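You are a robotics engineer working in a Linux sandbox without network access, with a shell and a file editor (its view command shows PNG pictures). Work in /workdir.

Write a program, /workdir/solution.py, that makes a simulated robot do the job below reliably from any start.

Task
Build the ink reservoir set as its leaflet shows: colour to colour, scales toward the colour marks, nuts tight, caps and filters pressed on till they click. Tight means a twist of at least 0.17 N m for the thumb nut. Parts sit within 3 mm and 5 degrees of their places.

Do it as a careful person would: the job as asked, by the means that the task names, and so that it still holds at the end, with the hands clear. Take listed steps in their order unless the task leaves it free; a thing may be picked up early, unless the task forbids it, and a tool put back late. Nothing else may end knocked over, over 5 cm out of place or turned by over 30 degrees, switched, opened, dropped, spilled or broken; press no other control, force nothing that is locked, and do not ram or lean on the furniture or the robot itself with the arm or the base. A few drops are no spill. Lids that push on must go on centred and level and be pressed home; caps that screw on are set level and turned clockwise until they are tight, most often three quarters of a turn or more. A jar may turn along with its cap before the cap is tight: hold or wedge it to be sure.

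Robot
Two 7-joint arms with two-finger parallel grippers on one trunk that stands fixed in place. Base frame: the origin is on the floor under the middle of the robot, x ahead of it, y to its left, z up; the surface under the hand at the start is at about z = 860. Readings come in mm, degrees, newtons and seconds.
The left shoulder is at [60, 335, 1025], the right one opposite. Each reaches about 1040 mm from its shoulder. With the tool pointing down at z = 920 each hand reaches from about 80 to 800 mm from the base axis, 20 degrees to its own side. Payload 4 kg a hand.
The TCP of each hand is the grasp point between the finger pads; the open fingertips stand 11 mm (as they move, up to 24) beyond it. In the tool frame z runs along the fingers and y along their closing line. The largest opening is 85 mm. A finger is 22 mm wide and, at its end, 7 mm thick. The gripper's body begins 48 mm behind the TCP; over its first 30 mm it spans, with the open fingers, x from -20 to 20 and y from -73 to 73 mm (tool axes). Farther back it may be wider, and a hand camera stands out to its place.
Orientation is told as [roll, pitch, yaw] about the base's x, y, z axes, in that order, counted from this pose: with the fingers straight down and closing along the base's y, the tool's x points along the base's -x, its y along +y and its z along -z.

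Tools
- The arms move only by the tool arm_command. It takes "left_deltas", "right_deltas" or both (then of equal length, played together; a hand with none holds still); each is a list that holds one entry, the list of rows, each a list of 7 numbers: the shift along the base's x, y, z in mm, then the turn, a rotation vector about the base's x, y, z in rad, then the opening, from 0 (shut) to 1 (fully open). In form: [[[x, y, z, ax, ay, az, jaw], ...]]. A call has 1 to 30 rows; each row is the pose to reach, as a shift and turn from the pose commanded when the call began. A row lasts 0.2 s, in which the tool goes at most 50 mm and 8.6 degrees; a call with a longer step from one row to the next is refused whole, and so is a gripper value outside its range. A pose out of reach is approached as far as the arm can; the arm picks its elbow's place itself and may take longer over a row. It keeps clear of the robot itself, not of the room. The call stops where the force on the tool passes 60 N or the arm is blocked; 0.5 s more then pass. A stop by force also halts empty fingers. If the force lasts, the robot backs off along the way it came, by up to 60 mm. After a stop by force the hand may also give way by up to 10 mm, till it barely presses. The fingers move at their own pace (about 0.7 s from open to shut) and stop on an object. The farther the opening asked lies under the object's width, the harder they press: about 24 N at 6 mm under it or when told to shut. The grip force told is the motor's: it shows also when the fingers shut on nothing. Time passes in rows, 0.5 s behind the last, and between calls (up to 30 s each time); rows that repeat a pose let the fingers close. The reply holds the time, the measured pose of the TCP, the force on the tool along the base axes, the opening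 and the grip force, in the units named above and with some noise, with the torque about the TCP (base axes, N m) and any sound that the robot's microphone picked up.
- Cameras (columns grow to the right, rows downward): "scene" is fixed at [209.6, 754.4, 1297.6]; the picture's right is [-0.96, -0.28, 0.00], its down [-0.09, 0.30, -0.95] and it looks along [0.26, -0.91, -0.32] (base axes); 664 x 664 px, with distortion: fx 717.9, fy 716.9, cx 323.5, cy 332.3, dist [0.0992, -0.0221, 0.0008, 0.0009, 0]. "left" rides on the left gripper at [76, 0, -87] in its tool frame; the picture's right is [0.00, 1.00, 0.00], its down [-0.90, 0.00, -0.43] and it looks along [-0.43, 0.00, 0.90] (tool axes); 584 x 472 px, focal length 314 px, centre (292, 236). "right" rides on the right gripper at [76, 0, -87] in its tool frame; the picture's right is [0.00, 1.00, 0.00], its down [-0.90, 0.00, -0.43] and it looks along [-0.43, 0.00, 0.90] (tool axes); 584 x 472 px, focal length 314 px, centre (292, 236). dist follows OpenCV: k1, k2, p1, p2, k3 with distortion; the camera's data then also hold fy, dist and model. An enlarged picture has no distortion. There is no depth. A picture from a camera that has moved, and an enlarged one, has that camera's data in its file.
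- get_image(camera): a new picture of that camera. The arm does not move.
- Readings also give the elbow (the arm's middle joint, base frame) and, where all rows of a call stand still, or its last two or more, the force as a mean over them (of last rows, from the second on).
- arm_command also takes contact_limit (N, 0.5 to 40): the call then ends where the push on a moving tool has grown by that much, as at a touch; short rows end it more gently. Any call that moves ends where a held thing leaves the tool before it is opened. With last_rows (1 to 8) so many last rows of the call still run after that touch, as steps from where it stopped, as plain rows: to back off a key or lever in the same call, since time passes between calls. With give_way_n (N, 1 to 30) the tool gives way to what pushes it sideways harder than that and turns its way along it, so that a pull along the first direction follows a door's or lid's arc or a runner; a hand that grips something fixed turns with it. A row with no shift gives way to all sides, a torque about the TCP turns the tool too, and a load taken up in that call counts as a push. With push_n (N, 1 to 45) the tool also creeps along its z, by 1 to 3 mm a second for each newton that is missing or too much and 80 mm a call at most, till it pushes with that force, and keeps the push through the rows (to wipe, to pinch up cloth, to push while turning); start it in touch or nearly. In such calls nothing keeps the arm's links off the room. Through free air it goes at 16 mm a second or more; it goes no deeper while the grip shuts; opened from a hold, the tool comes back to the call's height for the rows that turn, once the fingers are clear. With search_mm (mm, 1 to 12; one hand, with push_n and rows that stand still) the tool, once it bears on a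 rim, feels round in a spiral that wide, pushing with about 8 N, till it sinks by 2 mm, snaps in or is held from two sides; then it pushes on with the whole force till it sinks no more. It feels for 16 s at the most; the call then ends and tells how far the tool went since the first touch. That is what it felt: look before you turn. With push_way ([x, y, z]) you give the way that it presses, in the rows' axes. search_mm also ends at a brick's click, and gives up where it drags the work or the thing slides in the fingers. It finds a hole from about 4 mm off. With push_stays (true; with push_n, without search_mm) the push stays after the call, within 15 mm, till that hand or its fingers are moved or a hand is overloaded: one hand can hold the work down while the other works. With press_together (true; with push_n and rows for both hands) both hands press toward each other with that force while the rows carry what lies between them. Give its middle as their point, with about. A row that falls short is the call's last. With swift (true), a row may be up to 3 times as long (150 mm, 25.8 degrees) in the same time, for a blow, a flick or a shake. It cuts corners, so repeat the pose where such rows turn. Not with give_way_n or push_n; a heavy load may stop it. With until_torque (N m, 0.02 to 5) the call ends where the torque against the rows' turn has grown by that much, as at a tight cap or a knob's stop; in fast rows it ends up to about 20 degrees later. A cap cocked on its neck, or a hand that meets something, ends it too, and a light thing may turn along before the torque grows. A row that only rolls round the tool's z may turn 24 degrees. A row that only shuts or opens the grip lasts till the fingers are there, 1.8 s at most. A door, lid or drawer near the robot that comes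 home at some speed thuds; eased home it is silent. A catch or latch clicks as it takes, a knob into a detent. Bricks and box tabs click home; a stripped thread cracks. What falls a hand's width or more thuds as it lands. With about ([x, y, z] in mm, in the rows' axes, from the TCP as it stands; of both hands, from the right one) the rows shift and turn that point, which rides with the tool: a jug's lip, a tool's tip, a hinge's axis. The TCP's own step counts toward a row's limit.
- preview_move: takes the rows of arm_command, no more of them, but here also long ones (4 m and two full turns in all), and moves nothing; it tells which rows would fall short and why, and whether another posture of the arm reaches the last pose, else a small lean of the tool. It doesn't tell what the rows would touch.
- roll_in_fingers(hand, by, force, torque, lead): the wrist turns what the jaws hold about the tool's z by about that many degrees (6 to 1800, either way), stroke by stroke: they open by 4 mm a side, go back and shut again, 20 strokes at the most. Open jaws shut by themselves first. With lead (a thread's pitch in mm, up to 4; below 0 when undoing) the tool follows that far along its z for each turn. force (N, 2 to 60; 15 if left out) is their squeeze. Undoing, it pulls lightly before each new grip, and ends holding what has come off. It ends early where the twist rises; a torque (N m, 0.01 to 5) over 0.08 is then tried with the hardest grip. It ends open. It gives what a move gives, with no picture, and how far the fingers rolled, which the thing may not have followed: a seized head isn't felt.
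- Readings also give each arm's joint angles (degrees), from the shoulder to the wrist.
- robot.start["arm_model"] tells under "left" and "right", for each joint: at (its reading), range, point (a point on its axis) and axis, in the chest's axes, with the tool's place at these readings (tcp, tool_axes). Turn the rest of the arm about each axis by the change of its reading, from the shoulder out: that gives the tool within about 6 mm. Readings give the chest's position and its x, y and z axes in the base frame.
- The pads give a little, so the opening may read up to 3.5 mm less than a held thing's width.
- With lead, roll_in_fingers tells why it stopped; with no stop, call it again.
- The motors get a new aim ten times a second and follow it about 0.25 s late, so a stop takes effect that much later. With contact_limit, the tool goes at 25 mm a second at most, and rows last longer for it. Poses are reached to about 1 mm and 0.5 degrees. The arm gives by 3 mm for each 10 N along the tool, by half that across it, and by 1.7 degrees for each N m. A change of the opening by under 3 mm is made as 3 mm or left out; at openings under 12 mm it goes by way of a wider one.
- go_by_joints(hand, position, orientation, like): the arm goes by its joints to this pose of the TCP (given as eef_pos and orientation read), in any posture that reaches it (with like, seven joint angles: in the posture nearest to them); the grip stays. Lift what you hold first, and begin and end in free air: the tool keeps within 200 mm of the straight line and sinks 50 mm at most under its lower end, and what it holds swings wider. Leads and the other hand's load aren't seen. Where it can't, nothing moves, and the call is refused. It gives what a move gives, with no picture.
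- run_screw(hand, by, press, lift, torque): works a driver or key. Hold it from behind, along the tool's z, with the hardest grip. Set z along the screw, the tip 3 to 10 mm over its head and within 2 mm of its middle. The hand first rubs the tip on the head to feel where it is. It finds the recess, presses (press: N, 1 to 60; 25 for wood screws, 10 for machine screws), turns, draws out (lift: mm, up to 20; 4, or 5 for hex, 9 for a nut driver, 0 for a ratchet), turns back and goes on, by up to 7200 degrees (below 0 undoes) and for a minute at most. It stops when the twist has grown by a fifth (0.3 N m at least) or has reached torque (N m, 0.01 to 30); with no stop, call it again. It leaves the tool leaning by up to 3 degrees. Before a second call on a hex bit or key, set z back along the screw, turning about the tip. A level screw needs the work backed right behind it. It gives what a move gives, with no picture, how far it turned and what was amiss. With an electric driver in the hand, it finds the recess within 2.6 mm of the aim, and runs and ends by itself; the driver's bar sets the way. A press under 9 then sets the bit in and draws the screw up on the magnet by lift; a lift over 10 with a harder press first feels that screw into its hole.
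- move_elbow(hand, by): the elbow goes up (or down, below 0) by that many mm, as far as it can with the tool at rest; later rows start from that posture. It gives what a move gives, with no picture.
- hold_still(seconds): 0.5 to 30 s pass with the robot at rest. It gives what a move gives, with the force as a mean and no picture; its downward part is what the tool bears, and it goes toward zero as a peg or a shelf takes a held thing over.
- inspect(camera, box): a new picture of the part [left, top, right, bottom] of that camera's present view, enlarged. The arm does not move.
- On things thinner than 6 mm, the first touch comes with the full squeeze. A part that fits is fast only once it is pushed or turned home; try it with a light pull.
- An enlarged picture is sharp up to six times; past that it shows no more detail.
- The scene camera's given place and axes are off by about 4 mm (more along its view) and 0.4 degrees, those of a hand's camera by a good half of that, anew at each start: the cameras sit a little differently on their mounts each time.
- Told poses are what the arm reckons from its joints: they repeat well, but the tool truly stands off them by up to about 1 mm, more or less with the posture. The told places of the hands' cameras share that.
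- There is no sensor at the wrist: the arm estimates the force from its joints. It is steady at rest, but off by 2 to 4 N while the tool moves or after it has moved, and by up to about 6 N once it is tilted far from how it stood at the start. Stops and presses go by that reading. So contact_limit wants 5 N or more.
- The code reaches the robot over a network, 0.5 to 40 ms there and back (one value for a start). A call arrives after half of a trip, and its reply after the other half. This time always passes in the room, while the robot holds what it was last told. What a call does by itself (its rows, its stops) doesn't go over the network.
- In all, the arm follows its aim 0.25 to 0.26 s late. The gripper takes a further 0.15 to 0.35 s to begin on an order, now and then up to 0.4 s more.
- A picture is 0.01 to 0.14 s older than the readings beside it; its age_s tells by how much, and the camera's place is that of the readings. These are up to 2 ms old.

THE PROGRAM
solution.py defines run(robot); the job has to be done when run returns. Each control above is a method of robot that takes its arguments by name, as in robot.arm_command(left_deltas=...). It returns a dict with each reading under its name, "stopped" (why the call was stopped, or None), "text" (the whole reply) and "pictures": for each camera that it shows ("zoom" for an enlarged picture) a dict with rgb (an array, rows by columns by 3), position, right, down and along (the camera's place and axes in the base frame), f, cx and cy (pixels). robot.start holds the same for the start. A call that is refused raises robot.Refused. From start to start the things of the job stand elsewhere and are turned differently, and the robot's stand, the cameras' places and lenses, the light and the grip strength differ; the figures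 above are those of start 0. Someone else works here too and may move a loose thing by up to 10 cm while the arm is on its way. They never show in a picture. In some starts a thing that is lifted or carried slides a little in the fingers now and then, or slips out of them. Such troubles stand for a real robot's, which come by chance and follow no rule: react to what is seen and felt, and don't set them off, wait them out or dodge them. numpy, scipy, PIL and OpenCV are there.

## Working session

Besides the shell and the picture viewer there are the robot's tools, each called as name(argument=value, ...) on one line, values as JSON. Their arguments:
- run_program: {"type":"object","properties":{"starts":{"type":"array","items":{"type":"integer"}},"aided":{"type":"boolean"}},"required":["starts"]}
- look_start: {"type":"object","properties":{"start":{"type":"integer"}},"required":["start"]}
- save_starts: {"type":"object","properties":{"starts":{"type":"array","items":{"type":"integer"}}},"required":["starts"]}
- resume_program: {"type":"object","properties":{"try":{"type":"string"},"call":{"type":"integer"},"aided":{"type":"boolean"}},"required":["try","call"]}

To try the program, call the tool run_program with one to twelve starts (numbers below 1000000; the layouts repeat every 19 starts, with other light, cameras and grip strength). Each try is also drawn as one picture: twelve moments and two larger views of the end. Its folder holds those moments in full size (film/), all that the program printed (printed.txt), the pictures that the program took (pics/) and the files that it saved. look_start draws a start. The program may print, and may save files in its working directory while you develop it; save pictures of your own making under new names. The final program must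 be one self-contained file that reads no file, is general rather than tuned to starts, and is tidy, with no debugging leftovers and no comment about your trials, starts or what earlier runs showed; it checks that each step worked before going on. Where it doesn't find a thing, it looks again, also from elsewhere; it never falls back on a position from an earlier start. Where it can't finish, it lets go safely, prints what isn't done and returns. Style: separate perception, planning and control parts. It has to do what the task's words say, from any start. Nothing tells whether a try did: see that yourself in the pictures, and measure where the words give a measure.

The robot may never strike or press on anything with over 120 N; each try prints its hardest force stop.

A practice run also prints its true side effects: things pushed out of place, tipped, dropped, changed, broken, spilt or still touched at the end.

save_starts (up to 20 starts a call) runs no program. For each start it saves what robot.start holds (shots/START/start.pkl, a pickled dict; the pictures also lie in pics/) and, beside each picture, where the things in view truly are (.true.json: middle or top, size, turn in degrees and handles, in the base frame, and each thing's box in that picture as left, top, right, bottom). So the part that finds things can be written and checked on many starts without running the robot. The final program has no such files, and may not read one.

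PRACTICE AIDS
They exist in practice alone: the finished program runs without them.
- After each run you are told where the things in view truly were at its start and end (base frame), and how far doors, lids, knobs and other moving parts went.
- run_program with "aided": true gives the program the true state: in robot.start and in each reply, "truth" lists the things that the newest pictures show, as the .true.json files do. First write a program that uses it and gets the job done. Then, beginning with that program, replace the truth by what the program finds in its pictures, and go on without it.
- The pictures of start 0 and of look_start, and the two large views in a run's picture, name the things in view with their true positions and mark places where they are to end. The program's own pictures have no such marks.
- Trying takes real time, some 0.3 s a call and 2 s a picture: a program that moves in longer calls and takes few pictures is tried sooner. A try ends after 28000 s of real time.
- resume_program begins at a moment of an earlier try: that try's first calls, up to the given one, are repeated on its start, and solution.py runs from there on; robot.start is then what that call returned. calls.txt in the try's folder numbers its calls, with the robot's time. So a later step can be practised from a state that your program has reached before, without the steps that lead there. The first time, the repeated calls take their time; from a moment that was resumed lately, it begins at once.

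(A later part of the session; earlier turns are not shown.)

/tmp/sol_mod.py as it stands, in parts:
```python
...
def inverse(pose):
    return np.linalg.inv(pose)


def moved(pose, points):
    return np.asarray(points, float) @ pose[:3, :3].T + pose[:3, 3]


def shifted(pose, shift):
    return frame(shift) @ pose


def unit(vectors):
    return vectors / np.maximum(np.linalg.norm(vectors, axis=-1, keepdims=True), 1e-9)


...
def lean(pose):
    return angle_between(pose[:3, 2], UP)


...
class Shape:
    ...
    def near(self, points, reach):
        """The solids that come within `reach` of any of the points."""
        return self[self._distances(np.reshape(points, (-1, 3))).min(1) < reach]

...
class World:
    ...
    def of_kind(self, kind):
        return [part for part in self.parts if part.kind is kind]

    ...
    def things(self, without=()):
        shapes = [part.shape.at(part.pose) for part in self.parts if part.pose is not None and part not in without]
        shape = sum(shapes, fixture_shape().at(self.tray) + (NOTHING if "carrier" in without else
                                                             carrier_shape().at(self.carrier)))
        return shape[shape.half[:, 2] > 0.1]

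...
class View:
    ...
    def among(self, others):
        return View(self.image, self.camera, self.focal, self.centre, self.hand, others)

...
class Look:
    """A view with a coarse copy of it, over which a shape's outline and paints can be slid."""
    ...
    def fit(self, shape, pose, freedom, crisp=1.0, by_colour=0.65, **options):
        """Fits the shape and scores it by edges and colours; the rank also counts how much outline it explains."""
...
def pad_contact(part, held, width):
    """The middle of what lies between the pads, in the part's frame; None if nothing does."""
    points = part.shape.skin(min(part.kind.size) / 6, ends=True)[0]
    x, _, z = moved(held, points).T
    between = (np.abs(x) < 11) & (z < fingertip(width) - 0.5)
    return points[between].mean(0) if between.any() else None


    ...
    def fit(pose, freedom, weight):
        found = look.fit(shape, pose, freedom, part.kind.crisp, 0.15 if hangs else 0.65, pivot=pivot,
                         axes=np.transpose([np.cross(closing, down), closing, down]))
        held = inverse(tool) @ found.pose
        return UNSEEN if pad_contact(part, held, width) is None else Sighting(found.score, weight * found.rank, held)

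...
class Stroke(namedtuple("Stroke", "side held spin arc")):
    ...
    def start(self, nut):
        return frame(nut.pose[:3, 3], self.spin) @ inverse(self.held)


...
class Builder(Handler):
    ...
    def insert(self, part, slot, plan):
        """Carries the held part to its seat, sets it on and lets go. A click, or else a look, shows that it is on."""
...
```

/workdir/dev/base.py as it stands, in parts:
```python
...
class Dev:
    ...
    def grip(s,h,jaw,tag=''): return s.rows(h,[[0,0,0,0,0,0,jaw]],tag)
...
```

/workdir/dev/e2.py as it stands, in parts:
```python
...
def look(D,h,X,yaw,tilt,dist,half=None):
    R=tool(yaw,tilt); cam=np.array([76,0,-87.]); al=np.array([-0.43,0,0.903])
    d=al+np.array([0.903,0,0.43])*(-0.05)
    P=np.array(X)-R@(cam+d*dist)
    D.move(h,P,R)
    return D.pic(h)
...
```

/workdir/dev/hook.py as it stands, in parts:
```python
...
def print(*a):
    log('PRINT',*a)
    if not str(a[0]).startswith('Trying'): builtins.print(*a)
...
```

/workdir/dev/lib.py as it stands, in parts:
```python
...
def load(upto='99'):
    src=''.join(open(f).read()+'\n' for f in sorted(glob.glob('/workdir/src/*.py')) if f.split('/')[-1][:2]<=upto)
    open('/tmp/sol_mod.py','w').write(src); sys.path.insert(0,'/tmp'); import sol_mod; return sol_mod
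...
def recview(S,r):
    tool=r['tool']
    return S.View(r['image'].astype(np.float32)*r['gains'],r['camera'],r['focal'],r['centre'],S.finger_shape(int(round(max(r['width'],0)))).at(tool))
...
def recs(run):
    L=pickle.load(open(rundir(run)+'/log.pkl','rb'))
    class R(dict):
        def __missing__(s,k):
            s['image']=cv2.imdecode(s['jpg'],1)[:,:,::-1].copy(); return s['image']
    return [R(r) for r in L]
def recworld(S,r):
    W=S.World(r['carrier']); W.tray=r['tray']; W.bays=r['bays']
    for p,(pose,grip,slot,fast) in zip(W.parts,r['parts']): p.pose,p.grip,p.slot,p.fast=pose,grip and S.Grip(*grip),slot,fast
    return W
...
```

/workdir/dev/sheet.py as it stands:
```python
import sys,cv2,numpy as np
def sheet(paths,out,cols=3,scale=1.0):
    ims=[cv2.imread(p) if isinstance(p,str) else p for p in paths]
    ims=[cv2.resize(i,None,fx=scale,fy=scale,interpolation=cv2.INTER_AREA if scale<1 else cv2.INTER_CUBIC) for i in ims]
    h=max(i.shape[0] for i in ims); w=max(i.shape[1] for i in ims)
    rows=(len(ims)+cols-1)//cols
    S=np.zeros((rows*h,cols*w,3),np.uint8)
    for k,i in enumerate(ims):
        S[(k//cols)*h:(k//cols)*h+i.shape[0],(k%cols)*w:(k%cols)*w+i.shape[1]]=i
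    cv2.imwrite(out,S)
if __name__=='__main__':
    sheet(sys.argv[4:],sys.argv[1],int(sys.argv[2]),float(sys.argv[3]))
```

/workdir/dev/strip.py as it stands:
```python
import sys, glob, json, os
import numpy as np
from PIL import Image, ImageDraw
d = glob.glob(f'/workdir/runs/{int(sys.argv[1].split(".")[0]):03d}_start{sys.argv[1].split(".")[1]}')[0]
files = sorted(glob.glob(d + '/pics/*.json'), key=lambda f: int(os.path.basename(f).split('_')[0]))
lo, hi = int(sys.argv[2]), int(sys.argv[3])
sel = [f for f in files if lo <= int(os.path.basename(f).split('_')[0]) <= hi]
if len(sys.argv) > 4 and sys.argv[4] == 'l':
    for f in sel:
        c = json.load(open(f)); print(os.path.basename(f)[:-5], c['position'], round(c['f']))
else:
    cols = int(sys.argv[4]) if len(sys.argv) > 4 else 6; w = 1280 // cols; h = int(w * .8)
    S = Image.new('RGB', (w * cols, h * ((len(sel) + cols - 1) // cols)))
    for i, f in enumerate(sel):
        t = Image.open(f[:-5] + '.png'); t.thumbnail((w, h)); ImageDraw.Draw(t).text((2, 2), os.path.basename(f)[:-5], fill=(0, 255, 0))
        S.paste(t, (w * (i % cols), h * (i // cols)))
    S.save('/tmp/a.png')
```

```bash
cd /workdir && cat src/30_vision.py; sed -n 1,135p src/35_finding.py
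```

```text
# ======================================================================================
# Perception: pictures, and shapes fitted to them
# ======================================================================================

class View:
    """A picture with its camera (x to the right, y down, z along the view) and what may hide things in it."""

    def __init__(self, image, camera, focal, centre, hand=NOTHING, others=NOTHING):
        self.image, self.camera, self.focal, self.centre = image, camera, focal, np.asarray(centre, float)
        self.hand, self.others = hand, others
        self.eye = camera[:3, 3]
        self.size = np.array(image.shape[1::-1])

    def among(self, others):
        return View(self.image, self.camera, self.focal, self.centre, self.hand, others)

    def local(self, points):
        return (np.asarray(points, float) - self.eye) @ self.camera[:3, :3]

    def project(self, points):
        local = self.local(points)
        return local[..., :2] / np.maximum(local[..., 2:], 1.0) * self.focal + self.centre

    def scale(self, points):
        """Pixels to the millimetre at these points."""
        return self.focal / np.maximum(self.local(points)[..., 2], 1.0)

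    def contains(self, points, border=2):
        pixels = self.project(points)
        return ((pixels >= border) & (pixels < self.size - 1 - border)).all(-1)

    def on_level(self, pixel, z):
        """The point at height z that shows at this pixel."""
        ray = self.camera[:3, :3] @ [*((np.asarray(pixel) - self.centre) / self.focal), 1]
        return self.eye + ray * (z - self.eye[2]) / min(ray[2], -0.05)

    def sample(self, pixels):
        flat = np.asarray(pixels, np.float32).reshape(len(pixels), -1, 2)
        values = cv2.remap(self.image, flat, None, cv2.INTER_LINEAR, borderMode=cv2.BORDER_REPLICATE)
        return values.reshape(*np.shape(pixels)[:-1], 3)

    def reduced(self, point, grain):
        """The same view with pixels no finer than `grain` millimetres at the point."""
        factor = min(1 / (grain * self.scale(point)), 1.0)
        image = cv2.resize(self.image, None, fx=factor, fy=factor, interpolation=cv2.INTER_AREA)
        centre = (self.centre + 0.5) * factor - 0.5
        return View(image, self.camera, self.focal * factor, centre, self.hand, self.others)

    def shows(self, points, shape=NOTHING):
        """Which of these points on the shape are hidden neither by itself nor by anything else."""
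        start = points + 0.7 * unit(self.eye - points)
        seen = self.contains(points) & ~self.hand.hides(start, self.eye, 1.0)
        seen[seen] &= ~(shape + self.others).hides(start[seen], self.eye, -0.15)
        return seen

    def outline(self, shape, spacing):
        """The shape's visible edge points, their pixels and the edges' normals in the picture."""
        points, tangents = shape.outline(self.eye, spacing)
        seen = self.shows(points, shape)
        points, tangents = points[seen], tangents[seen]
        pixels = self.project(points)
        return points, pixels, unit((self.project(points + tangents) - pixels)[:, ::-1] * [1, -1])

    def silhouette(self, shape, margin=0.0):
        mask = np.zeros(self.image.shape[:2], np.uint8)
        for corners in shape.corners():
            if self.local(corners)[:, 2].min() > 5:
                hull = cv2.convexHull(np.round(self.project(corners)).astype(np.int32))
                cv2.fillConvexPoly(mask, hull, 1)
                cv2.polylines(mask, [hull], True, 1, max(int(2 * margin * self.scale(corners.mean(0))), 1))
        return mask > 0


Matches = namedtuple("Matches", "view points targets normals weights misses")


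def match_edges(view, shape, reach, spacing):
    """Pairs the shape's outline with the strongest picture edges within `reach` millimetres."""
    points, pixels, normals = view.outline(shape, spacing)
    if len(points) == 0:
        return Matches(view, points, pixels, normals, np.zeros(0), np.zeros(0))
    scale = view.scale(points)
    reach = max(reach * np.median(scale), 2.0)
    offsets = np.arange(-np.ceil(reach) - 2, np.ceil(reach) + 2.5)
    line = pixels[:, None] + offsets[:, None] * normals[:, None]
    along = normals[:, None, ::-1] * [1, -1] * max(0.42 * np.median(scale), 0.6)
    profile = sum(view.sample(line + side * along) for side in range(-2, 3)) / 5
    slope = np.linalg.norm(profile[:, 2:] - profile[:, :-2], axis=-1)
    before, here, after = slope[:, :-2], slope[:, 1:-1], slope[:, 2:]
    contrast = here / (profile[:, 2:-2].mean(-1) + 40)
    strength = contrast ** 2 / (contrast ** 2 + 0.08 ** 2) * ((here >= before) & (here > after))
    best = np.argmax(strength * contrast ** 0.25 * np.exp(-(offsets[2:-2] / reach) ** 2), 1)
    at = np.arange(len(best)), best
    offset = offsets[2:-2][best] + np.clip(
        (after[at] - before[at]) / np.maximum(4 * here[at] - 2 * before[at] - 2 * after[at], 1e-6), -0.5, 0.5)
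    return Matches(view, points, pixels + offset[:, None] * normals, normals, strength[at], offset / scale)


Fit = namedtuple("Fit", "pose support matches")


def edge_spacing(shape):
    return max(shape.half.max() / 25, 1.0)


def fit_shape(views, shape, pose, freedom, axes=None, pivot=None, reaches=(2, 1.4, 1, 0.7, 0.5, 0.5)):
    """Moves the shape until its outline lies on the pictures' edges.

    `freedom` is how far it may be off: three shifts, and three turns about its point `pivot`, along
    `axes` (the base's if left out). The support is the share of the outline that found an edge.
    """
    axes = np.eye(3) if axes is None else axes
    pivot = shape.poses[0, :3, 3] if pivot is None else pivot
    freedom = np.asarray(freedom, float)
    spacing = edge_spacing(shape)
    total = np.zeros(6)
    for reach in reaches:
        placed, centre = shape.at(pose), moved(pose, pivot)
        found = [match_edges(view, placed, reach, spacing) for view in views]
        slopes, misses, weights = [], [], []
        for match in found:
            view = match.view
            rays = (match.targets - view.centre) / view.focal
            across = np.c_[match.normals, -(match.normals * rays).sum(1)] @ view.camera[:3, :3].T
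            slopes.append(np.c_[across @ axes, np.radians(np.cross(match.points - centre, across) @ axes)])
            misses.append(match.misses)
            weights.append(match.weights)
        slopes, misses, weights = np.concatenate(slopes) * freedom, np.concatenate(misses), np.concatenate(weights)
        if len(misses) < 8:
            return Fit(pose, 0.0, found)
        step = np.zeros(6)
        for _ in range(4):
            trust = weights / (1 + ((misses - slopes @ step) / (0.4 * reach)) ** 2) / 0.4 ** 2
            step = np.linalg.solve(slopes.T * trust @ slopes + np.eye(6), slopes.T * trust @ misses - total)
        total += step
        step = (step * freedom).reshape(2, 3) @ axes.T
        pose = frame(centre) @ nudge(step.ravel()) @ frame(-centre) @ pose
    tolerance = 0.35 + 0.5 / np.mean([view.scale(centre) for view in views])
    return Fit(pose, float(np.mean(weights * np.exp(-(misses / tolerance) ** 2))), found)


def calibrate_mount(fits):
    """The camera's error on its mount, and the carrier's pose, from fits of the carrier in several views."""
    start = frame(np.median([fit.pose[:3, 3] for fit in fits], 0), heading(fits[0].pose[:3, 0]))
    on_table = abs(start[2, 3] + TABLE_TOP - TABLE_HEIGHT) < 8
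    if on_table:
        start[2, 3] = TABLE_HEIGHT - TABLE_TOP
    spread = np.array([2.5, 2.5, 2.5, 0.3, 0.3, 0.3, 10, 10, 0.3 if on_table else 10, 0.01, 0.01, 3])

    def misses(guess):
        mount, pose = nudge(guess[:6] * spread[:6]), start @ nudge(guess[6:] * spread[6:])
        parts = [guess]
        for fit in fits:
            for view, points, _, normals, weights, _ in fit.matches:
                local = moved(inverse(view.camera @ mount) @ pose @ inverse(fit.pose), points)
                seen = view.local(points)
                error = (local[:, :2] - seen[:, :2] / seen[:, 2:] * local[:, 2:]) * normals
                parts.append(error.sum(1) * np.sqrt(weights / max(weights.sum(), 20)) / 0.15)
        return np.concatenate(parts)

    best = least_squares(misses, np.zeros(12)).x * spread
    return nudge(best[:6]), start @ nudge(best[6:])

# ======================================================================================
# Perception: finding the carrier and the parts
# ======================================================================================

SURE, LIKELY = 0.55, 0.36
PAINT_GROUPS = (("orange",), ("yellow", "brass"), ("blue",), ("pink",), ("white",), ("black",))


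def paint_maps(image):
    """For each paint, how well each pixel's colour suits it (0 to 1)."""
    hue, saturation, value = cv2.split(cv2.cvtColor(image / 255, cv2.COLOR_RGB2HSV))
    usual = np.median(value[::4, ::4])

    def tinted(centre, width, least):
        return (ramp(np.abs(wrapped(hue - centre)), width + 8, width) * ramp(saturation, least - 0.16, least)
                * ramp(value, 0.06, 0.14))

    grey = ramp(saturation, 0.26, 0.14)
    white = grey * ramp(value / min(usual, 0.7), 0.8, 1.1)
    return {"orange": tinted(12, 9, 0.54), "pink": tinted(335, 15, 0.36), "blue": tinted(205, 16, 0.36),
            "yellow": tinted(53, 11, 0.52), "brass": np.maximum(tinted(42, 8, 0.6), 0.44 * ramp(value, 0.9, 0.98)),
            "black": np.maximum(grey * ramp(value, 0.65, 0.45), ramp(value, 0.22, 0.12)),
            "white": white, "pale": 0.45 * white + 0.55 * ramp(saturation, 0.34, 0.2)}


Sighting = namedtuple("Sighting", "score rank pose")
UNSEEN = Sighting(0.0, 0.0, None)


def best_of(*sightings):
    return max(sightings, key=lambda sighting: sighting.rank, default=UNSEEN)


class Look:
    """A view with a coarse copy of it, over which a shape's outline and paints can be slid."""

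    DIRECTIONS = 8

    def __init__(self, view, point, grain):
        self.view, self.coarse, self.grain = view, view.reduced(point, grain), grain
        image = self.coarse.image
        light = 4 * image.mean(-1, keepdims=True) + 160
        dx, dy = cv2.Sobel(image, -1, 1, 0) / light, cv2.Sobel(image, -1, 0, 1) / light
        angles = np.arange(self.DIRECTIONS) * np.pi / self.DIRECTIONS
        slopes = np.array([np.linalg.norm(dx * np.cos(a) + dy * np.sin(a), axis=-1) for a in angles])
        slopes = np.maximum(slopes - 0.7 * np.roll(slopes, self.DIRECTIONS // 2, 0), 0)
        self.paints = paint_maps(image)
        self.layers = np.array([*(slopes ** 2 / (slopes ** 2 + 0.12 ** 2)), *self.paints.values()], np.float32)
        self.padded = {}

    @cached_property
    def covered(self):
        return self.coarse.silhouette(self.coarse.hand + self.coarse.others, 1.5)

    @cached_property
    def known_edges(self):
        return match_edges(self.view, self.view.others, 0.7, 1.0)

    def _slide(self, layers, pixels, span):
        if span not in self.padded:
            padded = np.pad(self.layers, ((0, 0), (span, span), (span, span)))
            self.padded[span] = sliding_window_view(padded, (2 * span + 1,) * 2, (1, 2))
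        columns, rows = np.round(pixels).astype(int).T
        return self.padded[span][layers, rows, columns].mean(0)

    def agreement(self, shape, span=0):
        """How well the picture's colours suit the shape's paints, for each shift; None if it is hidden."""
        view = self.coarse
        points, normals, paints = shape.skin(max(shape.half.max() / 9, 2.0))
        facing = (normals * unit(view.eye - points)).sum(1) > 0.25
        points, paints = (points + 0.03 * normals)[facing], paints[facing]
        seen = ~shape.hides(points, view.eye) & view.shows(points)
        total, weight = 0.0, 0.0
        for index, paint in enumerate(self.paints):
            chosen = seen & (paints == paint)
            if chosen.any():
                share = np.sqrt(chosen.sum())
                total += share * self._slide(self.DIRECTIONS + index, view.project(points[chosen]), span)
                weight += share
        return total / weight if seen.sum() > 0.15 * len(seen) and weight else None

    def scan(self, shape, pose, reach):
        """The best score within `reach` millimetres of the pose, and the pose moved there."""
        view, placed = self.coarse, shape.at(pose)
        anchor = placed.poses[0, :3, 3]
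        span = int(reach / self.grain)
        points, pixels, normals = view.outline(placed, max(shape.half.max() / 14, 1.5))
        paint = self.agreement(placed, span)
        if len(points) < 15 or paint is None:
            return UNSEEN._replace(pose=pose)
        directions = np.round(np.arctan2(normals[:, 1], normals[:, 0]) / np.pi * self.DIRECTIONS).astype(int)
        scores = self._slide(directions % self.DIRECTIONS, pixels, span) * (0.3 + 0.7 * paint)
        row, column = np.unravel_index(np.argmax(scores), scores.shape)
        found = view.on_level(view.project(anchor) + [column - span, row - span], anchor[2])
        return Sighting(scores[row, column], scores[row, column], shifted(pose, found - anchor))

    def overflow(self, shape):
        """How much of the shape's main paint shows just outside it, where nothing known could account for it."""
        view = self.coarse
        ring = view.silhouette(shape, 4.5) & ~view.silhouette(shape, 1.8)
        inside, paint = view.silhouette(shape) & ~self.covered, self.paints[shape.paints[0]]
        if shape.paints[0] == "black" and inside.any():
            light = view.image.max(-1) + 8
            paint = paint * ramp(light / np.percentile(light[inside], 30), 1.7, 1.3)
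        return paint[ring & ~self.covered].sum() / max(ring.sum(), 1)

    def shows_through(self, shape):
        """How well the edges of known things show where the shape would hide them."""
        edges = self.known_edges
        hidden = shape.hides(edges.points, self.view.eye, -1.5)
        return (edges.weights * np.exp(-(edges.misses / 0.6) ** 2))[hidden].sum() / max(hidden.sum(), 25)

    def fit(self, shape, pose, freedom, crisp=1.0, by_colour=0.65, **options):
        """Fits the shape and scores it by edges and colours; the rank also counts how much outline it explains."""
        fit = fit_shape([self.view], shape, pose, freedom, **options)
        placed, count = shape.at(fit.pose), len(fit.matches[0].points)
        paint = self.agreement(placed)
        if paint is None or count < 25:
            return UNSEEN._replace(pose=pose)
        in_sight = count / len(shape.at(fit.pose).outline(self.view.eye, edge_spacing(shape))[0])
        shadows = {"black": 0.25, "pale": 1.0}.get(shape.paints[0], 0.0)
        score = (fit.support / crisp * (1 - by_colour * max(1 - paint.item() / 0.8, 0))
                 * ramp(in_sight, 0.05, 0.35) * ramp(self.overflow(placed) - shadows, 0.5, 0))
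        return Sighting(score, score * count ** 0.4, fit.pose)


def blob_peaks(mask, least):
    """The middles of the mask's blobs with their inner radii (pixels), largest first."""
    mask = binary_fill_holes(cv2.morphologyEx(mask.astype(np.uint8), cv2.MORPH_CLOSE, np.ones((3, 3), np.uint8)))
    depth = cv2.distanceTransform(mask.astype(np.uint8), cv2.DIST_L2, 5)
    while True:
        _, radius, _, pixel = cv2.minMaxLoc(depth)
        if radius < least:
            return
        yield np.array(pixel, float), radius
```

```bash
cd /workdir && sed -n 60,170p src/20_kit.py; grep -n "def pad_contact" -A22 src/*.py; grep -n "def difference" -A14 src/*.py;  grep -n "def hover_height" -A5 src/*.py; ls runs/*/log.pkl | wc -l; cat dev/t_align.py | head -30
```

```text
    """The shelf behind the tray and the leaflets that lean on it, in the carrier's frame."""
    leaflets = Shape.of([box((0, 100), (-900, 900), (0, 300))]).at(frame((168, 0, 88), pitch=22))
    return Shape.of([box((165, 400), (-900, 900), (62.5, 92))]) + leaflets


@lru_cache(None)
def keep_out_shape():
    """Room left to the shelf and to whatever lies beside the tray."""
    beside = [box((-260, 200), side * np.array([350, 700]), (TABLE_TOP, TABLE_TOP + 50)) for side in (-1, 1)]
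    return Shape.of(beside) + shelf_shape()


def build_seal(paint):
    return [cylinder(18, (0, 9.9), paint), disc(8.9, 9.9), disc(8.9, 0)]


def build_reservoir(paint):
    return [box((-27.6, 27.6), (-19.6, 19.6), (0.4, 71.4), paint), box((-27.9, -27.6), (-15.7, 15.7), (19.5, 68)),
            cylinder(16.3, (71.4, 79.6), paint, NECK), disc(13.2, 79.6, "black", NECK),
            cylinder(10, (71.4, 81), paint, VENT), cylinder(6.2, (81, 87.5), "pale", VENT)]


def build_bar(paint):
    holes = [disc(7.8, z, None, (0, y)) for _, y in POSTS for z in (0, 8)]
    return [box((-7.9, 7.9), (-125.5, 125.5), (0, 8), paint)] + holes


def build_nut(paint):
    return [cylinder(24.4, (4, 13.9), paint), cylinder(16, (0, 4), paint), disc(6.4, 13.9), disc(6.4, 0)]


def build_cap(paint):
    return [cylinder(20.9, (0, 13.8), paint), disc(16.5, 0)]


def build_filter(paint):
    return [cylinder(17.8, (11.2, 19.3), paint), cylinder(12.4, (0, 11.2), paint),
            disc(13.2, 19.9, "pale"), disc(6, 0)]


@dataclass(frozen=True)
class Kind:
    """A kind of part: its build, how the fingers take it and how it goes home."""
    name: str
    build: object
    size: tuple
    band: tuple             # the stretch of its axis that the pads may hold
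    covers: tuple           # how much of that stretch they may cover, best first
    entry: float            # how far above its seat it first meets its counterpart
    push: float             # newtons that take it home
    round: bool = True
    reversible: bool = False
    clicks: bool = False
    thread: float = 0.0     # how far it is screwed down from its seat
    squeeze: float = 0.0    # the opening asked of the fingers that hold it
    give: float = 1.8       # by how much the opening may change while it is held
    crisp: float = 1.0      # the share of its edges that show well


SEAL = Kind("port seal", build_seal, (18, 18, 10), (0, 10), (7.8, 6.8, 5.8, 4.8), 16, 12, reversible=True,
            squeeze=13.0, give=4.5)
RESERVOIR = Kind("reservoir", build_reservoir, (56, 40, 72), (0, 72), (36, 28, 20), 16, 10, False, crisp=0.78)
BAR = Kind("strap bar", build_bar, (16, 252, 8), (0, 8), (6.5, 5.5, 4.5, 3.5), 20, 10, False, reversible=True)
NUT = Kind("thumb nut", build_nut, (24, 24, 14), (4, 14), (11, 9, 7.5, 6), 6, 6, thread=THREAD, crisp=0.85)
CAP = Kind("filler cap", build_cap, (21, 21, 14), (0, 14), (10.5, 9, 7.5, 6), 8, 17, clicks=True)
FILTER = Kind("vent filter", build_filter, (18, 18, 20), (11, 20), (12, 9, 7, 5.5), 7, 17, clicks=True)

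STAGES = ((SEAL, INKS), (RESERVOIR, INKS), (BAR, (0,)), (NUT, (0, 1)), (CAP, INKS), (FILTER, INKS))


@lru_cache(None)
def part_shape(kind, paint):
    return Shape.of(kind.build(paint))


@dataclass(eq=False)
class Part:
    kind: Kind
    paint: str
    pose: object = None     # None while it is held or not found
    grip: object = None     # how it is held
    slot: object = None     # where it has been fitted
    fast: bool = False      # pressed or screwed home
    views: tuple = ()       # the latest pictures of it where it lies now

    @property
    def shape(self):
        return part_shape(self.kind, self.paint)

    @property
    def middle(self):
        return moved(self.pose, UP * self.kind.size[2] / 2)

    @property
    def fitted(self):
        return self.slot is not None

    def forget(self):
        self.pose, self.grip, self.slot, self.fast, self.views = None, None, None, False, ()

    def __str__(self):
        return f"{self.paint} {self.kind.name}" if self.paint in INKS else self.kind.name


FIRM_PUSH = 30.0
TIGHT_TWIST = 0.22
STROKE_OPENING = 38
FULL_OPENING = 85.0
CAMERA_MOUNT = np.array([[0, -0.9026, -0.4305, 75.7], [1, 0, 0, 0], [0, -0.4305, 0.9026, -87], [0, 0, 0, 1]])
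CAMERA_FOCAL, CAMERA_SIZE = 314.0, np.array([584, 472])

src/35_finding.py:344:def pad_contact(part, held, width):
src/35_finding.py-345-    """The middle of what lies between the pads, in the part's frame; None if nothing does."""
src/35_finding.py-346-    points = part.shape.skin(min(part.kind.size) / 6, ends=True)[0]
src/35_finding.py-347-    x, _, z = moved(held, points).T
src/35_finding.py-348-    between = (np.abs(x) < 11) & (z < fingertip(width) - 0.5)
src/35_finding.py-349-    return points[between].mean(0) if between.any() else None
src/35_finding.py-350-
src/35_finding.py-351-
src/35_finding.py-352-def fit_held(view, part, tool, width, lifted):
src/35_finding.py-353-    """The pose of the held part in the tool's frame, as a sighting.
src/35_finding.py-354-
src/35_finding.py-355-    One picture hardly tells depth. So the part may have slid either downward or sideways but
src/35_finding.py-356-    not both: by preference downward once it is lifted, and sideways before. A reservoir hangs
src/35_finding.py-357-    steadily and its sides mirror other things, so its colour counts little and a swing is doubted.
src/35_finding.py-358-    """
src/35_finding.py-359-    shape, start, closing = part.shape, tool @ part.grip.held, tool[:3, 1]
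src/35_finding.py-360-    if part.kind is SEAL:
src/35_finding.py-361-        shape = Shape(shape.poses, shape.half * [1, min(width / SEAL.size[1], 1), 1], shape.round, shape.paints)
src/35_finding.py-362-    down = unit(closing * closing[2] - UP)
src/35_finding.py-363-    pivot = pad_contact(part, part.grip.held, width)
src/35_finding.py-364-    look, hangs = Look(view, start[:3, 3], 0.5 if part.kind.round else 1.0), part.kind is RESERVOIR
src/35_finding.py-365-
src/35_finding.py-366-    def fit(pose, freedom, weight):
src/40_planning.py:374:def difference(kind, before, after):
src/40_planning.py-375-    """How far any point of a part lies from where it lay."""
src/40_planning.py-376-    corners = moved(before, np.array(list(product((-0.5, 0.5), (-0.5, 0.5), (0, 1)))) * kind.size)
src/40_planning.py-377-    return np.linalg.norm(moved(displacement(kind, before, after), corners) - corners, axis=1).max()
src/40_planning.py-378-
src/40_planning.py-379-
src/40_planning.py-380-def seat_places(kind, seat):
src/40_planning.py-381-    """The tool poses that put a held part on its seat."""
src/40_planning.py-382-    spins = range(0, 360, 15) if kind.round else (0,)
src/40_planning.py-383-    return lambda grip: [(0.0, seat @ frame(yaw=spin) @ inverse(grip.held)) for spin in spins]
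src/40_planning.py-384-
src/40_planning.py-385-
src/40_planning.py-386-def can_be_righted(pose):
src/40_planning.py-387-    """Whether some arm could take a part that lies so at the slant needed to turn it up."""
src/40_planning.py-388-    way = heading(pose[:3, 2]) if lean(pose) < 135 else 90
src/40_planning.py:210:def hover_height(kind):
src/40_planning.py-211-    return kind.entry + 9
src/40_planning.py-212-
src/40_planning.py-213-
src/40_planning.py-214-def stance_cost(side, pose, widths, way_out, scenery, slack=0.0):
src/40_planning.py-215-    """What it costs to stand at this pose with these openings and to leave by this shift; None if it can't be."""
111
import sys; sys.path.insert(0,'/workdir/dev')
from lib import *
from multiprocessing import Pool
S=load('40')
def one(run):
    L=recs(run); out=[]
    for i,r in enumerate(L):
        if 'align' not in r['stack'] or i+3>=len(L): continue
        W=recworld(S,r); k=next(n for n,p in enumerate(W.parts) if p.grip); part=W.parts[k]
        if part.kind not in (S.CAP,S.FILTER): continue
        later=None
        for j in range(i+2,min(i+5,len(L))):
            if 'align' in L[j]['stack']: break
            pose,grip,slot,fast=L[j]['parts'][k]
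            if pose is not None and grip is None and slot is not None: later=pose; break
        if run=='43.75' and part.paint=='blue': later=S.frame((588.5,-25.3,943))
        if later is None: continue
        owner=W.reservoir(part.paint); others=W.things(without=[owner])+part.shape.at(r['tool']@part.grip.held)
        view=recview(S,r).among(others); local=S.inverse(owner.pose)@W.seat(part.kind,part.paint)
        nom=W.carrier@S.frame((0,W.bays[part.paint],0))
        fr=(1.5,1.5,0.1,0,0,0.1)
        def err(f): return ((f.pose@local)-later)[:2,3]
        a=S.fit_shape([view],owner.shape,owner.pose,fr); b=S.fit_shape([view],owner.shape,nom,fr)
        ms=[S.fit_shape([view],owner.shape,S.shifted(nom,(x,y,0)),fr) for x,y in ((1.5,0),(-1.5,0),(0,1.5),(0,-1.5))]+[b]
        c=max(ms,key=lambda f:f.support)
        out.append((run,str(part),err(S.Fit(owner.pose,0,0)),err(S.Fit(nom,0,0)),err(a),err(b),err(c),a.support,b.support,c.support))
    return out
if __name__=='__main__':
    R=sum(Pool(4).map(one,sys.argv[1:]),[])
    pickle.dump(R,open('/tmp/al.pkl','wb'))
```

```bash
cd /workdir && cat > dev/t_bar.py <<'EOF'
import sys; sys.path.insert(0,'/workdir/dev')
from lib import *
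from multiprocessing import Pool
S=load('40')
def one(run):
    try: L=recs(run)
    except Exception: return []
    out=[]; first=None
    for i,r in enumerate(L):
        if 'parts' not in r: return []
        W=recworld(S,r); bar=W.of_kind(S.BAR)[0]
        if not bar.grip: first=None; continue
        if 'align' in r['stack']: continue
        lifted=first is not None
        if first is None: first=bar.grip.held
        tool=r['tool']; start=tool@first; closing=tool[:3,1]; down=S.unit(closing*closing[2]-S.UP)
        view=recview(S,r).among(W.things().near(start[:3,3],200)); look=S.Look(view,start[:3,3],1.0)
        axes=np.transpose([np.cross(closing,down),closing,down]); pivot=S.pad_contact(bar,first,r['width'])
        sc=[look.fit(bar.shape,S.shifted(start,down*d),(0,0.4,0,0.3,0,0.3),1,.65,pivot=pivot,axes=axes).score for d in (0,2,4,6)]
        f=look.fit(bar.shape,start,(0,0.4,4,0.3,4,0.3),1,.65,pivot=pivot,axes=axes)
        e=S.inverse(start)@f.pose
        tr=''
        for t in r.get('truth') or []:
            if t['name']=='strap bar':
                tr='true dz %.1f tilt %s'%(t['centre'][2]-S.moved(start,(0,0,4))[2],t['tilt'])
        out.append('%s #%d %s fixed %s free %.2f dz %.1f pitch %.1f %s'%(run,i,'L' if lifted else '-',' '.join('%.2f'%s for s in sc),f.score,(f.pose-start)[2,3],S.lean(e),tr))
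    return out
if __name__=='__main__':
    runs=sys.argv[1:] or ['%d.%s'%(int(d.split('/')[-1][:3]),d.split('start')[1]) for d in sorted(glob.glob('/workdir/runs/04[34]_*'))]
    for o in Pool(2).map(one,runs):
        for l in o: print(l)
EOF
time python3 dev/t_bar.py > /tmp/bar.txt; wc -l /tmp/bar.txt; awk '{k=$1; if (c[k]++<3) print}' /tmp/bar.txt | cut -c1-100
```

```text
111 /tmp/bar.txt
43.59 #151 - fixed 0.64 0.70 0.72 0.67 free 0.69 dz -1.7 pitch 0.6 
43.59 #152 L fixed 0.59 0.57 0.65 0.67 free 0.63 dz -2.0 pitch 1.0 
43.59 #153 L fixed 0.57 0.61 0.66 0.67 free 0.63 dz -2.6 pitch 0.6 
43.63 #149 - fixed 0.60 0.63 0.66 0.63 free 0.70 dz -1.5 pitch 1.4 
43.63 #150 L fixed 0.51 0.54 0.59 0.63 free 0.60 dz -3.8 pitch 0.3 
43.63 #151 L fixed 0.54 0.60 0.66 0.67 free 0.59 dz -2.2 pitch 0.5 
43.64 #162 - fixed 0.63 0.70 0.67 0.65 free 0.70 dz -1.2 pitch 0.4 
43.64 #163 L fixed 0.50 0.57 0.62 0.69 free 0.58 dz -2.9 pitch 0.2 
43.64 #164 L fixed 0.57 0.66 0.70 0.67 free 0.67 dz -2.4 pitch 0.1 
43.65 #143 - fixed 0.70 0.71 0.71 0.60 free 0.72 dz -1.0 pitch 0.7 
43.65 #144 L fixed 0.57 0.59 0.64 0.65 free 0.62 dz -1.4 pitch 0.9 
43.65 #145 L fixed 0.62 0.67 0.68 0.62 free 0.67 dz -1.1 pitch 0.8 
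43.67 #132 - fixed 0.66 0.69 0.69 0.62 free 0.68 dz -1.0 pitch 0.2 
43.67 #133 L fixed 0.57 0.59 0.69 0.69 free 0.59 dz -2.4 pitch 0.8 
43.67 #134 L fixed 0.58 0.62 0.67 0.63 free 0.63 dz -1.9 pitch 0.6 
43.68 #134 - fixed 0.60 0.67 0.71 0.64 free 0.66 dz -1.8 pitch 0.2 
43.68 #135 L fixed 0.54 0.57 0.66 0.70 free 0.62 dz -3.3 pitch 0.2 
43.68 #136 L fixed 0.54 0.63 0.70 0.68 free 0.70 dz -3.3 pitch 0.0 
43.69 #158 - fixed 0.52 0.55 0.54 0.47 free 0.55 dz -1.5 pitch 0.3 
43.69 #159 L fixed 0.63 0.63 0.59 0.49 free 0.64 dz -1.0 pitch 0.6 
43.69 #160 L fixed 0.58 0.60 0.60 0.49 free 0.59 dz -0.8 pitch 0.7 
43.70 #165 - fixed 0.75 0.70 0.68 0.61 free 0.77 dz -0.6 pitch 0.6 
43.70 #166 L fixed 0.69 0.62 0.66 0.66 free 0.66 dz -1.5 pitch 1.0 
43.70 #167 L fixed 0.71 0.67 0.71 0.60 free 0.73 dz -1.3 pitch 0.8 
43.72 #141 - fixed 0.68 0.69 0.67 0.58 free 0.69 dz -1.1 pitch 0.3 
43.72 #142 L fixed 0.58 0.58 0.62 0.65 free 0.61 dz -0.6 pitch 1.2 
43.72 #143 L fixed 0.62 0.68 0.68 0.61 free 0.68 dz -1.5 pitch 0.4 
43.73 #152 - fixed 0.86 0.89 0.83 0.71 free 0.87 dz -1.8 pitch 0.8 
43.73 #153 L fixed 0.79 0.88 0.88 0.79 free 0.88 dz -2.8 pitch 0.9 
43.73 #154 L fixed 0.76 0.81 0.76 0.70 free 0.79 dz -0.5 pitch 2.3 
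43.74 #216 - fixed 0.75 0.72 0.70 0.61 free 0.79 dz -1.3 pitch 0.7 
43.74 #217 L fixed 0.54 0.58 0.65 0.66 free 0.63 dz -1.9 pitch 1.2 
43.74 #218 L fixed 0.71 0.65 0.68 0.63 free 0.73 dz -1.7 pitch 0.8 
43.75 #133 - fixed 0.70 0.68 0.68 0.60 free 0.74 dz -0.5 pitch 0.4 
43.75 #134 L fixed 0.59 0.57 0.65 0.66 free 0.61 dz -1.7 pitch 0.9 
43.75 #135 L fixed 0.67 0.67 0.67 0.59 free 0.72 dz -1.3 pitch 0.6 
44.76 #137 - fixed 0.76 0.73 0.70 0.59 free 0.81 dz -1.0 pitch 0.7 
44.76 #138 L fixed 0.64 0.59 0.66 0.65 free 0.66 dz -1.7 pitch 1.0 
44.76 #139 L fixed 0.70 0.66 0.68 0.60 free 0.76 dz -1.4 pitch 0.8 
44.77 #176 - fixed 0.79 0.72 0.70 0.59 free 0.82 dz -0.8 pitch 0.6 
44.77 #177 L fixed 0.68 0.60 0.67 0.67 free 0.70 dz -1.6 pitch 1.0 
44.77 #178 L fixed 0.71 0.67 0.69 0.59 free 0.77 dz -1.3 pitch 0.8 
44.79 #146 - fixed 0.80 0.73 0.71 0.56 free 0.80 dz -0.7 pitch 0.2 
44.79 #147 L fixed 0.67 0.61 0.64 0.61 free 0.67 dz -1.4 pitch 0.5 
44.79 #148 L fixed 0.75 0.68 0.70 0.57 free 0.77 dz -1.2 pitch 0.5 
44.80 #129 - fixed 0.67 0.71 0.71 0.61 free 0.72 dz -1.0 pitch 0.8 
44.80 #130 L fixed 0.58 0.61 0.68 0.69 free 0.64 dz -1.6 pitch 1.2 
44.80 #131 L fixed 0.63 0.66 0.68 0.63 free 0.66 dz -1.1 pitch 0.8 
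44.81 #128 - fixed 0.59 0.69 0.71 0.70 free 0.69 dz -2.8 pitch 0.4 
44.81 #129 L fixed 0.52 0.56 0.63 0.71 free 0.59 dz -3.5 pitch 0.8 
44.81 #130 L fixed 0.56 0.64 0.70 0.72 free 0.67 dz -3.2 pitch 0.6 
44.85 #150 - fixed 0.63 0.71 0.73 0.71 free 0.72 dz -2.7 pitch 0.3 
44.85 #151 L fixed 0.56 0.61 0.68 0.73 free 0.63 dz -3.1 pitch 0.5 
44.85 #152 L fixed 0.62 0.70 0.72 0.71 free 0.71 dz -2.4 pitch 0.3 
44.88 #144 - fixed 0.71 0.66 0.64 0.56 free 0.72 dz 0.7 pitch 0.1 
44.88 #145 L fixed 0.59 0.60 0.69 0.66 free 0.64 dz -1.5 pitch 0.8 
44.88 #146 L fixed 0.69 0.66 0.68 0.57 free 0.71 dz -0.5 pitch 0.4 
44.89 #159 - fixed 0.74 0.66 0.67 0.61 free 0.74 dz -0.3 pitch 0.2 
44.89 #160 L fixed 0.58 0.58 0.63 0.63 free 0.62 dz -1.3 pitch 0.8 
44.89 #161 L fixed 0.49 0.66 0.67 0.69 free 0.69 dz -3.3 pitch 0.6 
44.92 #160 - fixed 0.76 0.82 0.80 0.69 free 0.83 dz -0.9 pitch 2.0 
44.92 #161 L fixed 0.78 0.88 0.89 0.76 free 0.88 dz -2.0 pitch 1.1 
44.92 #162 L fixed 0.67 0.76 0.79 0.73 free 0.80 dz -1.5 pitch 2.3 
44.93 #157 - fixed 0.74 0.67 0.64 0.56 free 0.74 dz 0.1 pitch 0.6 
44.93 #158 L fixed 0.61 0.58 0.63 0.62 free 0.62 dz -1.6 pitch 0.4 
44.93 #159 L fixed 0.70 0.62 0.60 0.53 free 0.70 dz -0.4 pitch 0.0 
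44.94 #139 - fixed 0.56 0.67 0.72 0.70 free 0.70 dz -3.1 pitch 0.1 
44.94 #140 L fixed 0.54 0.54 0.61 0.68 free 0.61 dz -3.6 pitch 0.2 
44.94 #141 L fixed 0.54 0.65 0.70 0.73 free 0.68 dz -3.0 pitch 0.7 
real	0m15.850s
user	0m26.928s
sys	0m1.347s
```

```bash
cd /workdir && python3 dev/t_bar.py $(for d in runs/0[23]*_start*; do [ -f $d/log.pkl ] && b=${d##*/} && echo "$((10#${b:0:3})).${b##*start}"; done) 2>/dev/null | grep true | awk '{print $1,$2,$3,$5,$6,$7,$8,$10,$12,$14,"true",$17,$19}' | awk '$12<-1.5 || $12>1.5 || $13>1.5' | head -30; python3 dev/strip.py 45.112 760 1130 l | awk '{printf "%s %s%s%s | ", $1,$2,$3,$4} END {print ""}' | sed -E 's/\.[0-9]//g; s/_zoom//g'
```

```text
25.5 #134 L 0.56 0.55 0.47 0.38 0.58 -0.3 0.5 true 1.9 1
28.11 #152 - 0.60 0.51 0.38 0.33 0.63 1.3 1.1 true 5.5 0
28.11 #153 L 0.70 0.61 0.45 0.40 0.84 1.2 0.5 true 5.7 0
28.11 #154 L 0.63 0.67 0.53 0.40 0.70 0.1 1.0 true 3.4 6
28.11 #155 L 0.55 0.52 0.46 0.42 0.66 1.1 0.6 true 4.4 4
28.11 #156 L 0.50 0.53 0.42 0.41 0.54 0.6 0.9 true 5.1 3
28.11 #157 L 0.52 0.51 0.46 0.40 0.65 1.0 0.9 true 4.9 2
28.11 #158 L 0.53 0.51 0.43 0.37 0.65 0.9 0.8 true 4.8 2
28.16 #155 - 0.51 0.40 0.40 0.37 0.67 5.3 2.5 true 8.3 0
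28.16 #156 L 0.58 0.48 0.44 0.38 0.68 4.5 2.1 true 8.7 0
28.16 #157 L 0.59 0.49 0.42 0.41 0.72 3.4 1.3 true 8.3 0
28.16 #158 L 0.38 0.25 0.35 0.35 0.50 3.2 1.2 true 8.2 2
28.16 #159 L 0.43 0.34 0.36 0.33 0.48 3.1 1.2 true 8.8 3
28.16 #160 L 0.40 0.34 0.36 0.33 0.49 3.4 1.0 true 8.5 2
28.16 #166 L 0.59 0.61 0.58 0.49 0.65 -2.4 0.7 true -0.3 2
28.16 #167 L 0.59 0.60 0.57 0.50 0.63 -1.8 1.2 true -0.0 2
28.16 #180 L 0.54 0.51 0.48 0.51 0.64 -1.7 1.5 true 0.1 2
28.16 #181 L 0.55 0.52 0.55 0.54 0.62 -1.6 1.5 true 0.1 2
28.16 #201 L 0.74 0.80 0.77 0.69 0.83 -1.9 1.4 true 0.5 2
28.16 #202 L 0.70 0.78 0.79 0.70 0.78 -2.1 1.2 true 0.3 2
28.16 #223 L 0.59 0.61 0.56 0.52 0.70 -1.8 1.6 true 0.8 2
28.16 #224 L 0.61 0.57 0.57 0.53 0.69 -2.4 1.5 true -0.5 2
28.16 #233 L 0.59 0.59 0.56 0.50 0.64 -2.6 0.9 true -0.1 3
28.16 #234 L 0.57 0.56 0.55 0.50 0.62 -2.7 0.9 true 0.3 3
28.16 #240 L 0.69 0.76 0.76 0.72 0.79 -2.2 1.7 true -0.1 3
28.16 #241 L 0.71 0.76 0.75 0.70 0.79 -1.9 1.9 true 0.2 3
28.16 #242 L 0.73 0.77 0.76 0.68 0.81 -1.8 1.5 true 0.3 3
28.16 #243 L 0.72 0.76 0.76 0.69 0.79 -1.7 1.9 true 0.5 2
28.16 #244 L 0.73 0.76 0.73 0.66 0.80 -1.5 1.8 true 0.2 2
28.16 #251 L 0.70 0.81 0.80 0.75 0.82 -2.5 1.0 true 0.5 5
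763 [741,-279,986] | 765 [741,-279,1082] | 767 [643,-26,1125] | 769 [640,-24,1086] | 770 [640,-24,1086] | 784 [705,-234,1014] | 785_right [705,-234,1014] | 790 [706,-234,993] | 793 [705,-234,1113] | 795 [642,-125,1127] | 797 [650,-126,1097] | 799 [650,-124,1082] | 800 [650,-125,1081] | 816 [244,41,1008] | 817_right [244,41,1008] | 821 [245,41,986] | 823 [245,41,1059] | 825 [528,-75,1093] | 827 [528,-75,1086] | 828 [528,-75,1086] | 839 [534,-80,1087] | 841 [534,-80,1095] | 843 [528,-75,1096] | 845 [528,-75,1086] | 846 [528,-74,1086] | 857 [532,-67,1087] | 861 [532,-67,1095] | 863 [244,41,1052] | 865 [245,41,1003] | 873 [244,42,1007] | 882 [354,17,1018] | 883_right [354,17,1018] | 890 [355,20,998] | 892 [355,20,1062] | 894 [365,-157,948] | 896 [366,-157,932] | 904 [365,-158,946] | 911 [239,66,946] | 912_right [239,66,946] | 913 [239,66,946] | 918 [237,58,946] | 919_right [237,58,946] | 926 [235,57,922] | 928 [235,57,953] | 930 [378,87,1062] | 932 [378,86,1012] | 935 [379,86,1028] | 937 [352,90,1044] | 940 [374,34,1061] | 951 [374,34,1032] | 957 [446,40,995] | 958_right [446,40,996] | 965 [446,41,974] | 967 [446,41,1007] | 969 [660,24,1113] | 971 [658,25,1076] | 972 [658,25,1075] | 986 [319,18,1030] | 987_right [319,18,1030] | 995 [319,18,1001] | 997 [319,18,1041] | 999 [303,82,958] | 1001 [303,82,911] | 1009 [304,81,919] | 1015 [271,70,916] | 1016_right [271,70,916] | 1021 [273,70,894] | 1023 [273,71,934] | 1025 [352,17,1067] | 1027 [353,17,1017] | 1035 [354,16,1032] | 1043 [353,172,946] | 1044_left [353,172,946] | 1052 [354,172,917] | 1054 [354,172,982] | 1057 [325,-8,1037] | 1059 [326,-9,1012] | 1066 [328,-3,1015] | 1073 [356,-47,1007] | 1074_left [356,-47,1007] | 1079 [355,-47,987] | 1081 [355,-46,1051] | 1083 [640,-75,1093] | 1085 [640,-74,1088] | 1086 [639,-74,1088] |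 1101 [472,-209,1021] | 1102_left [472,-209,1021] | 1107 [471,-210,996] | 1109 [471,-210,1092] | 1111 [610,-26,1105] | 1113 [608,-26,1098] | 1114 [608,-26,1098] | 1128 [456,-160,1014] | 1129_left [456,-160,1013] | 
```

```bash
cd /workdir && python3 dev/strip.py 45.112 816 972 7 && cp /tmp/a.png /tmp/b.png && python3 dev/strip.py 45.112 986 1086 7
```

```text
(no output)
```

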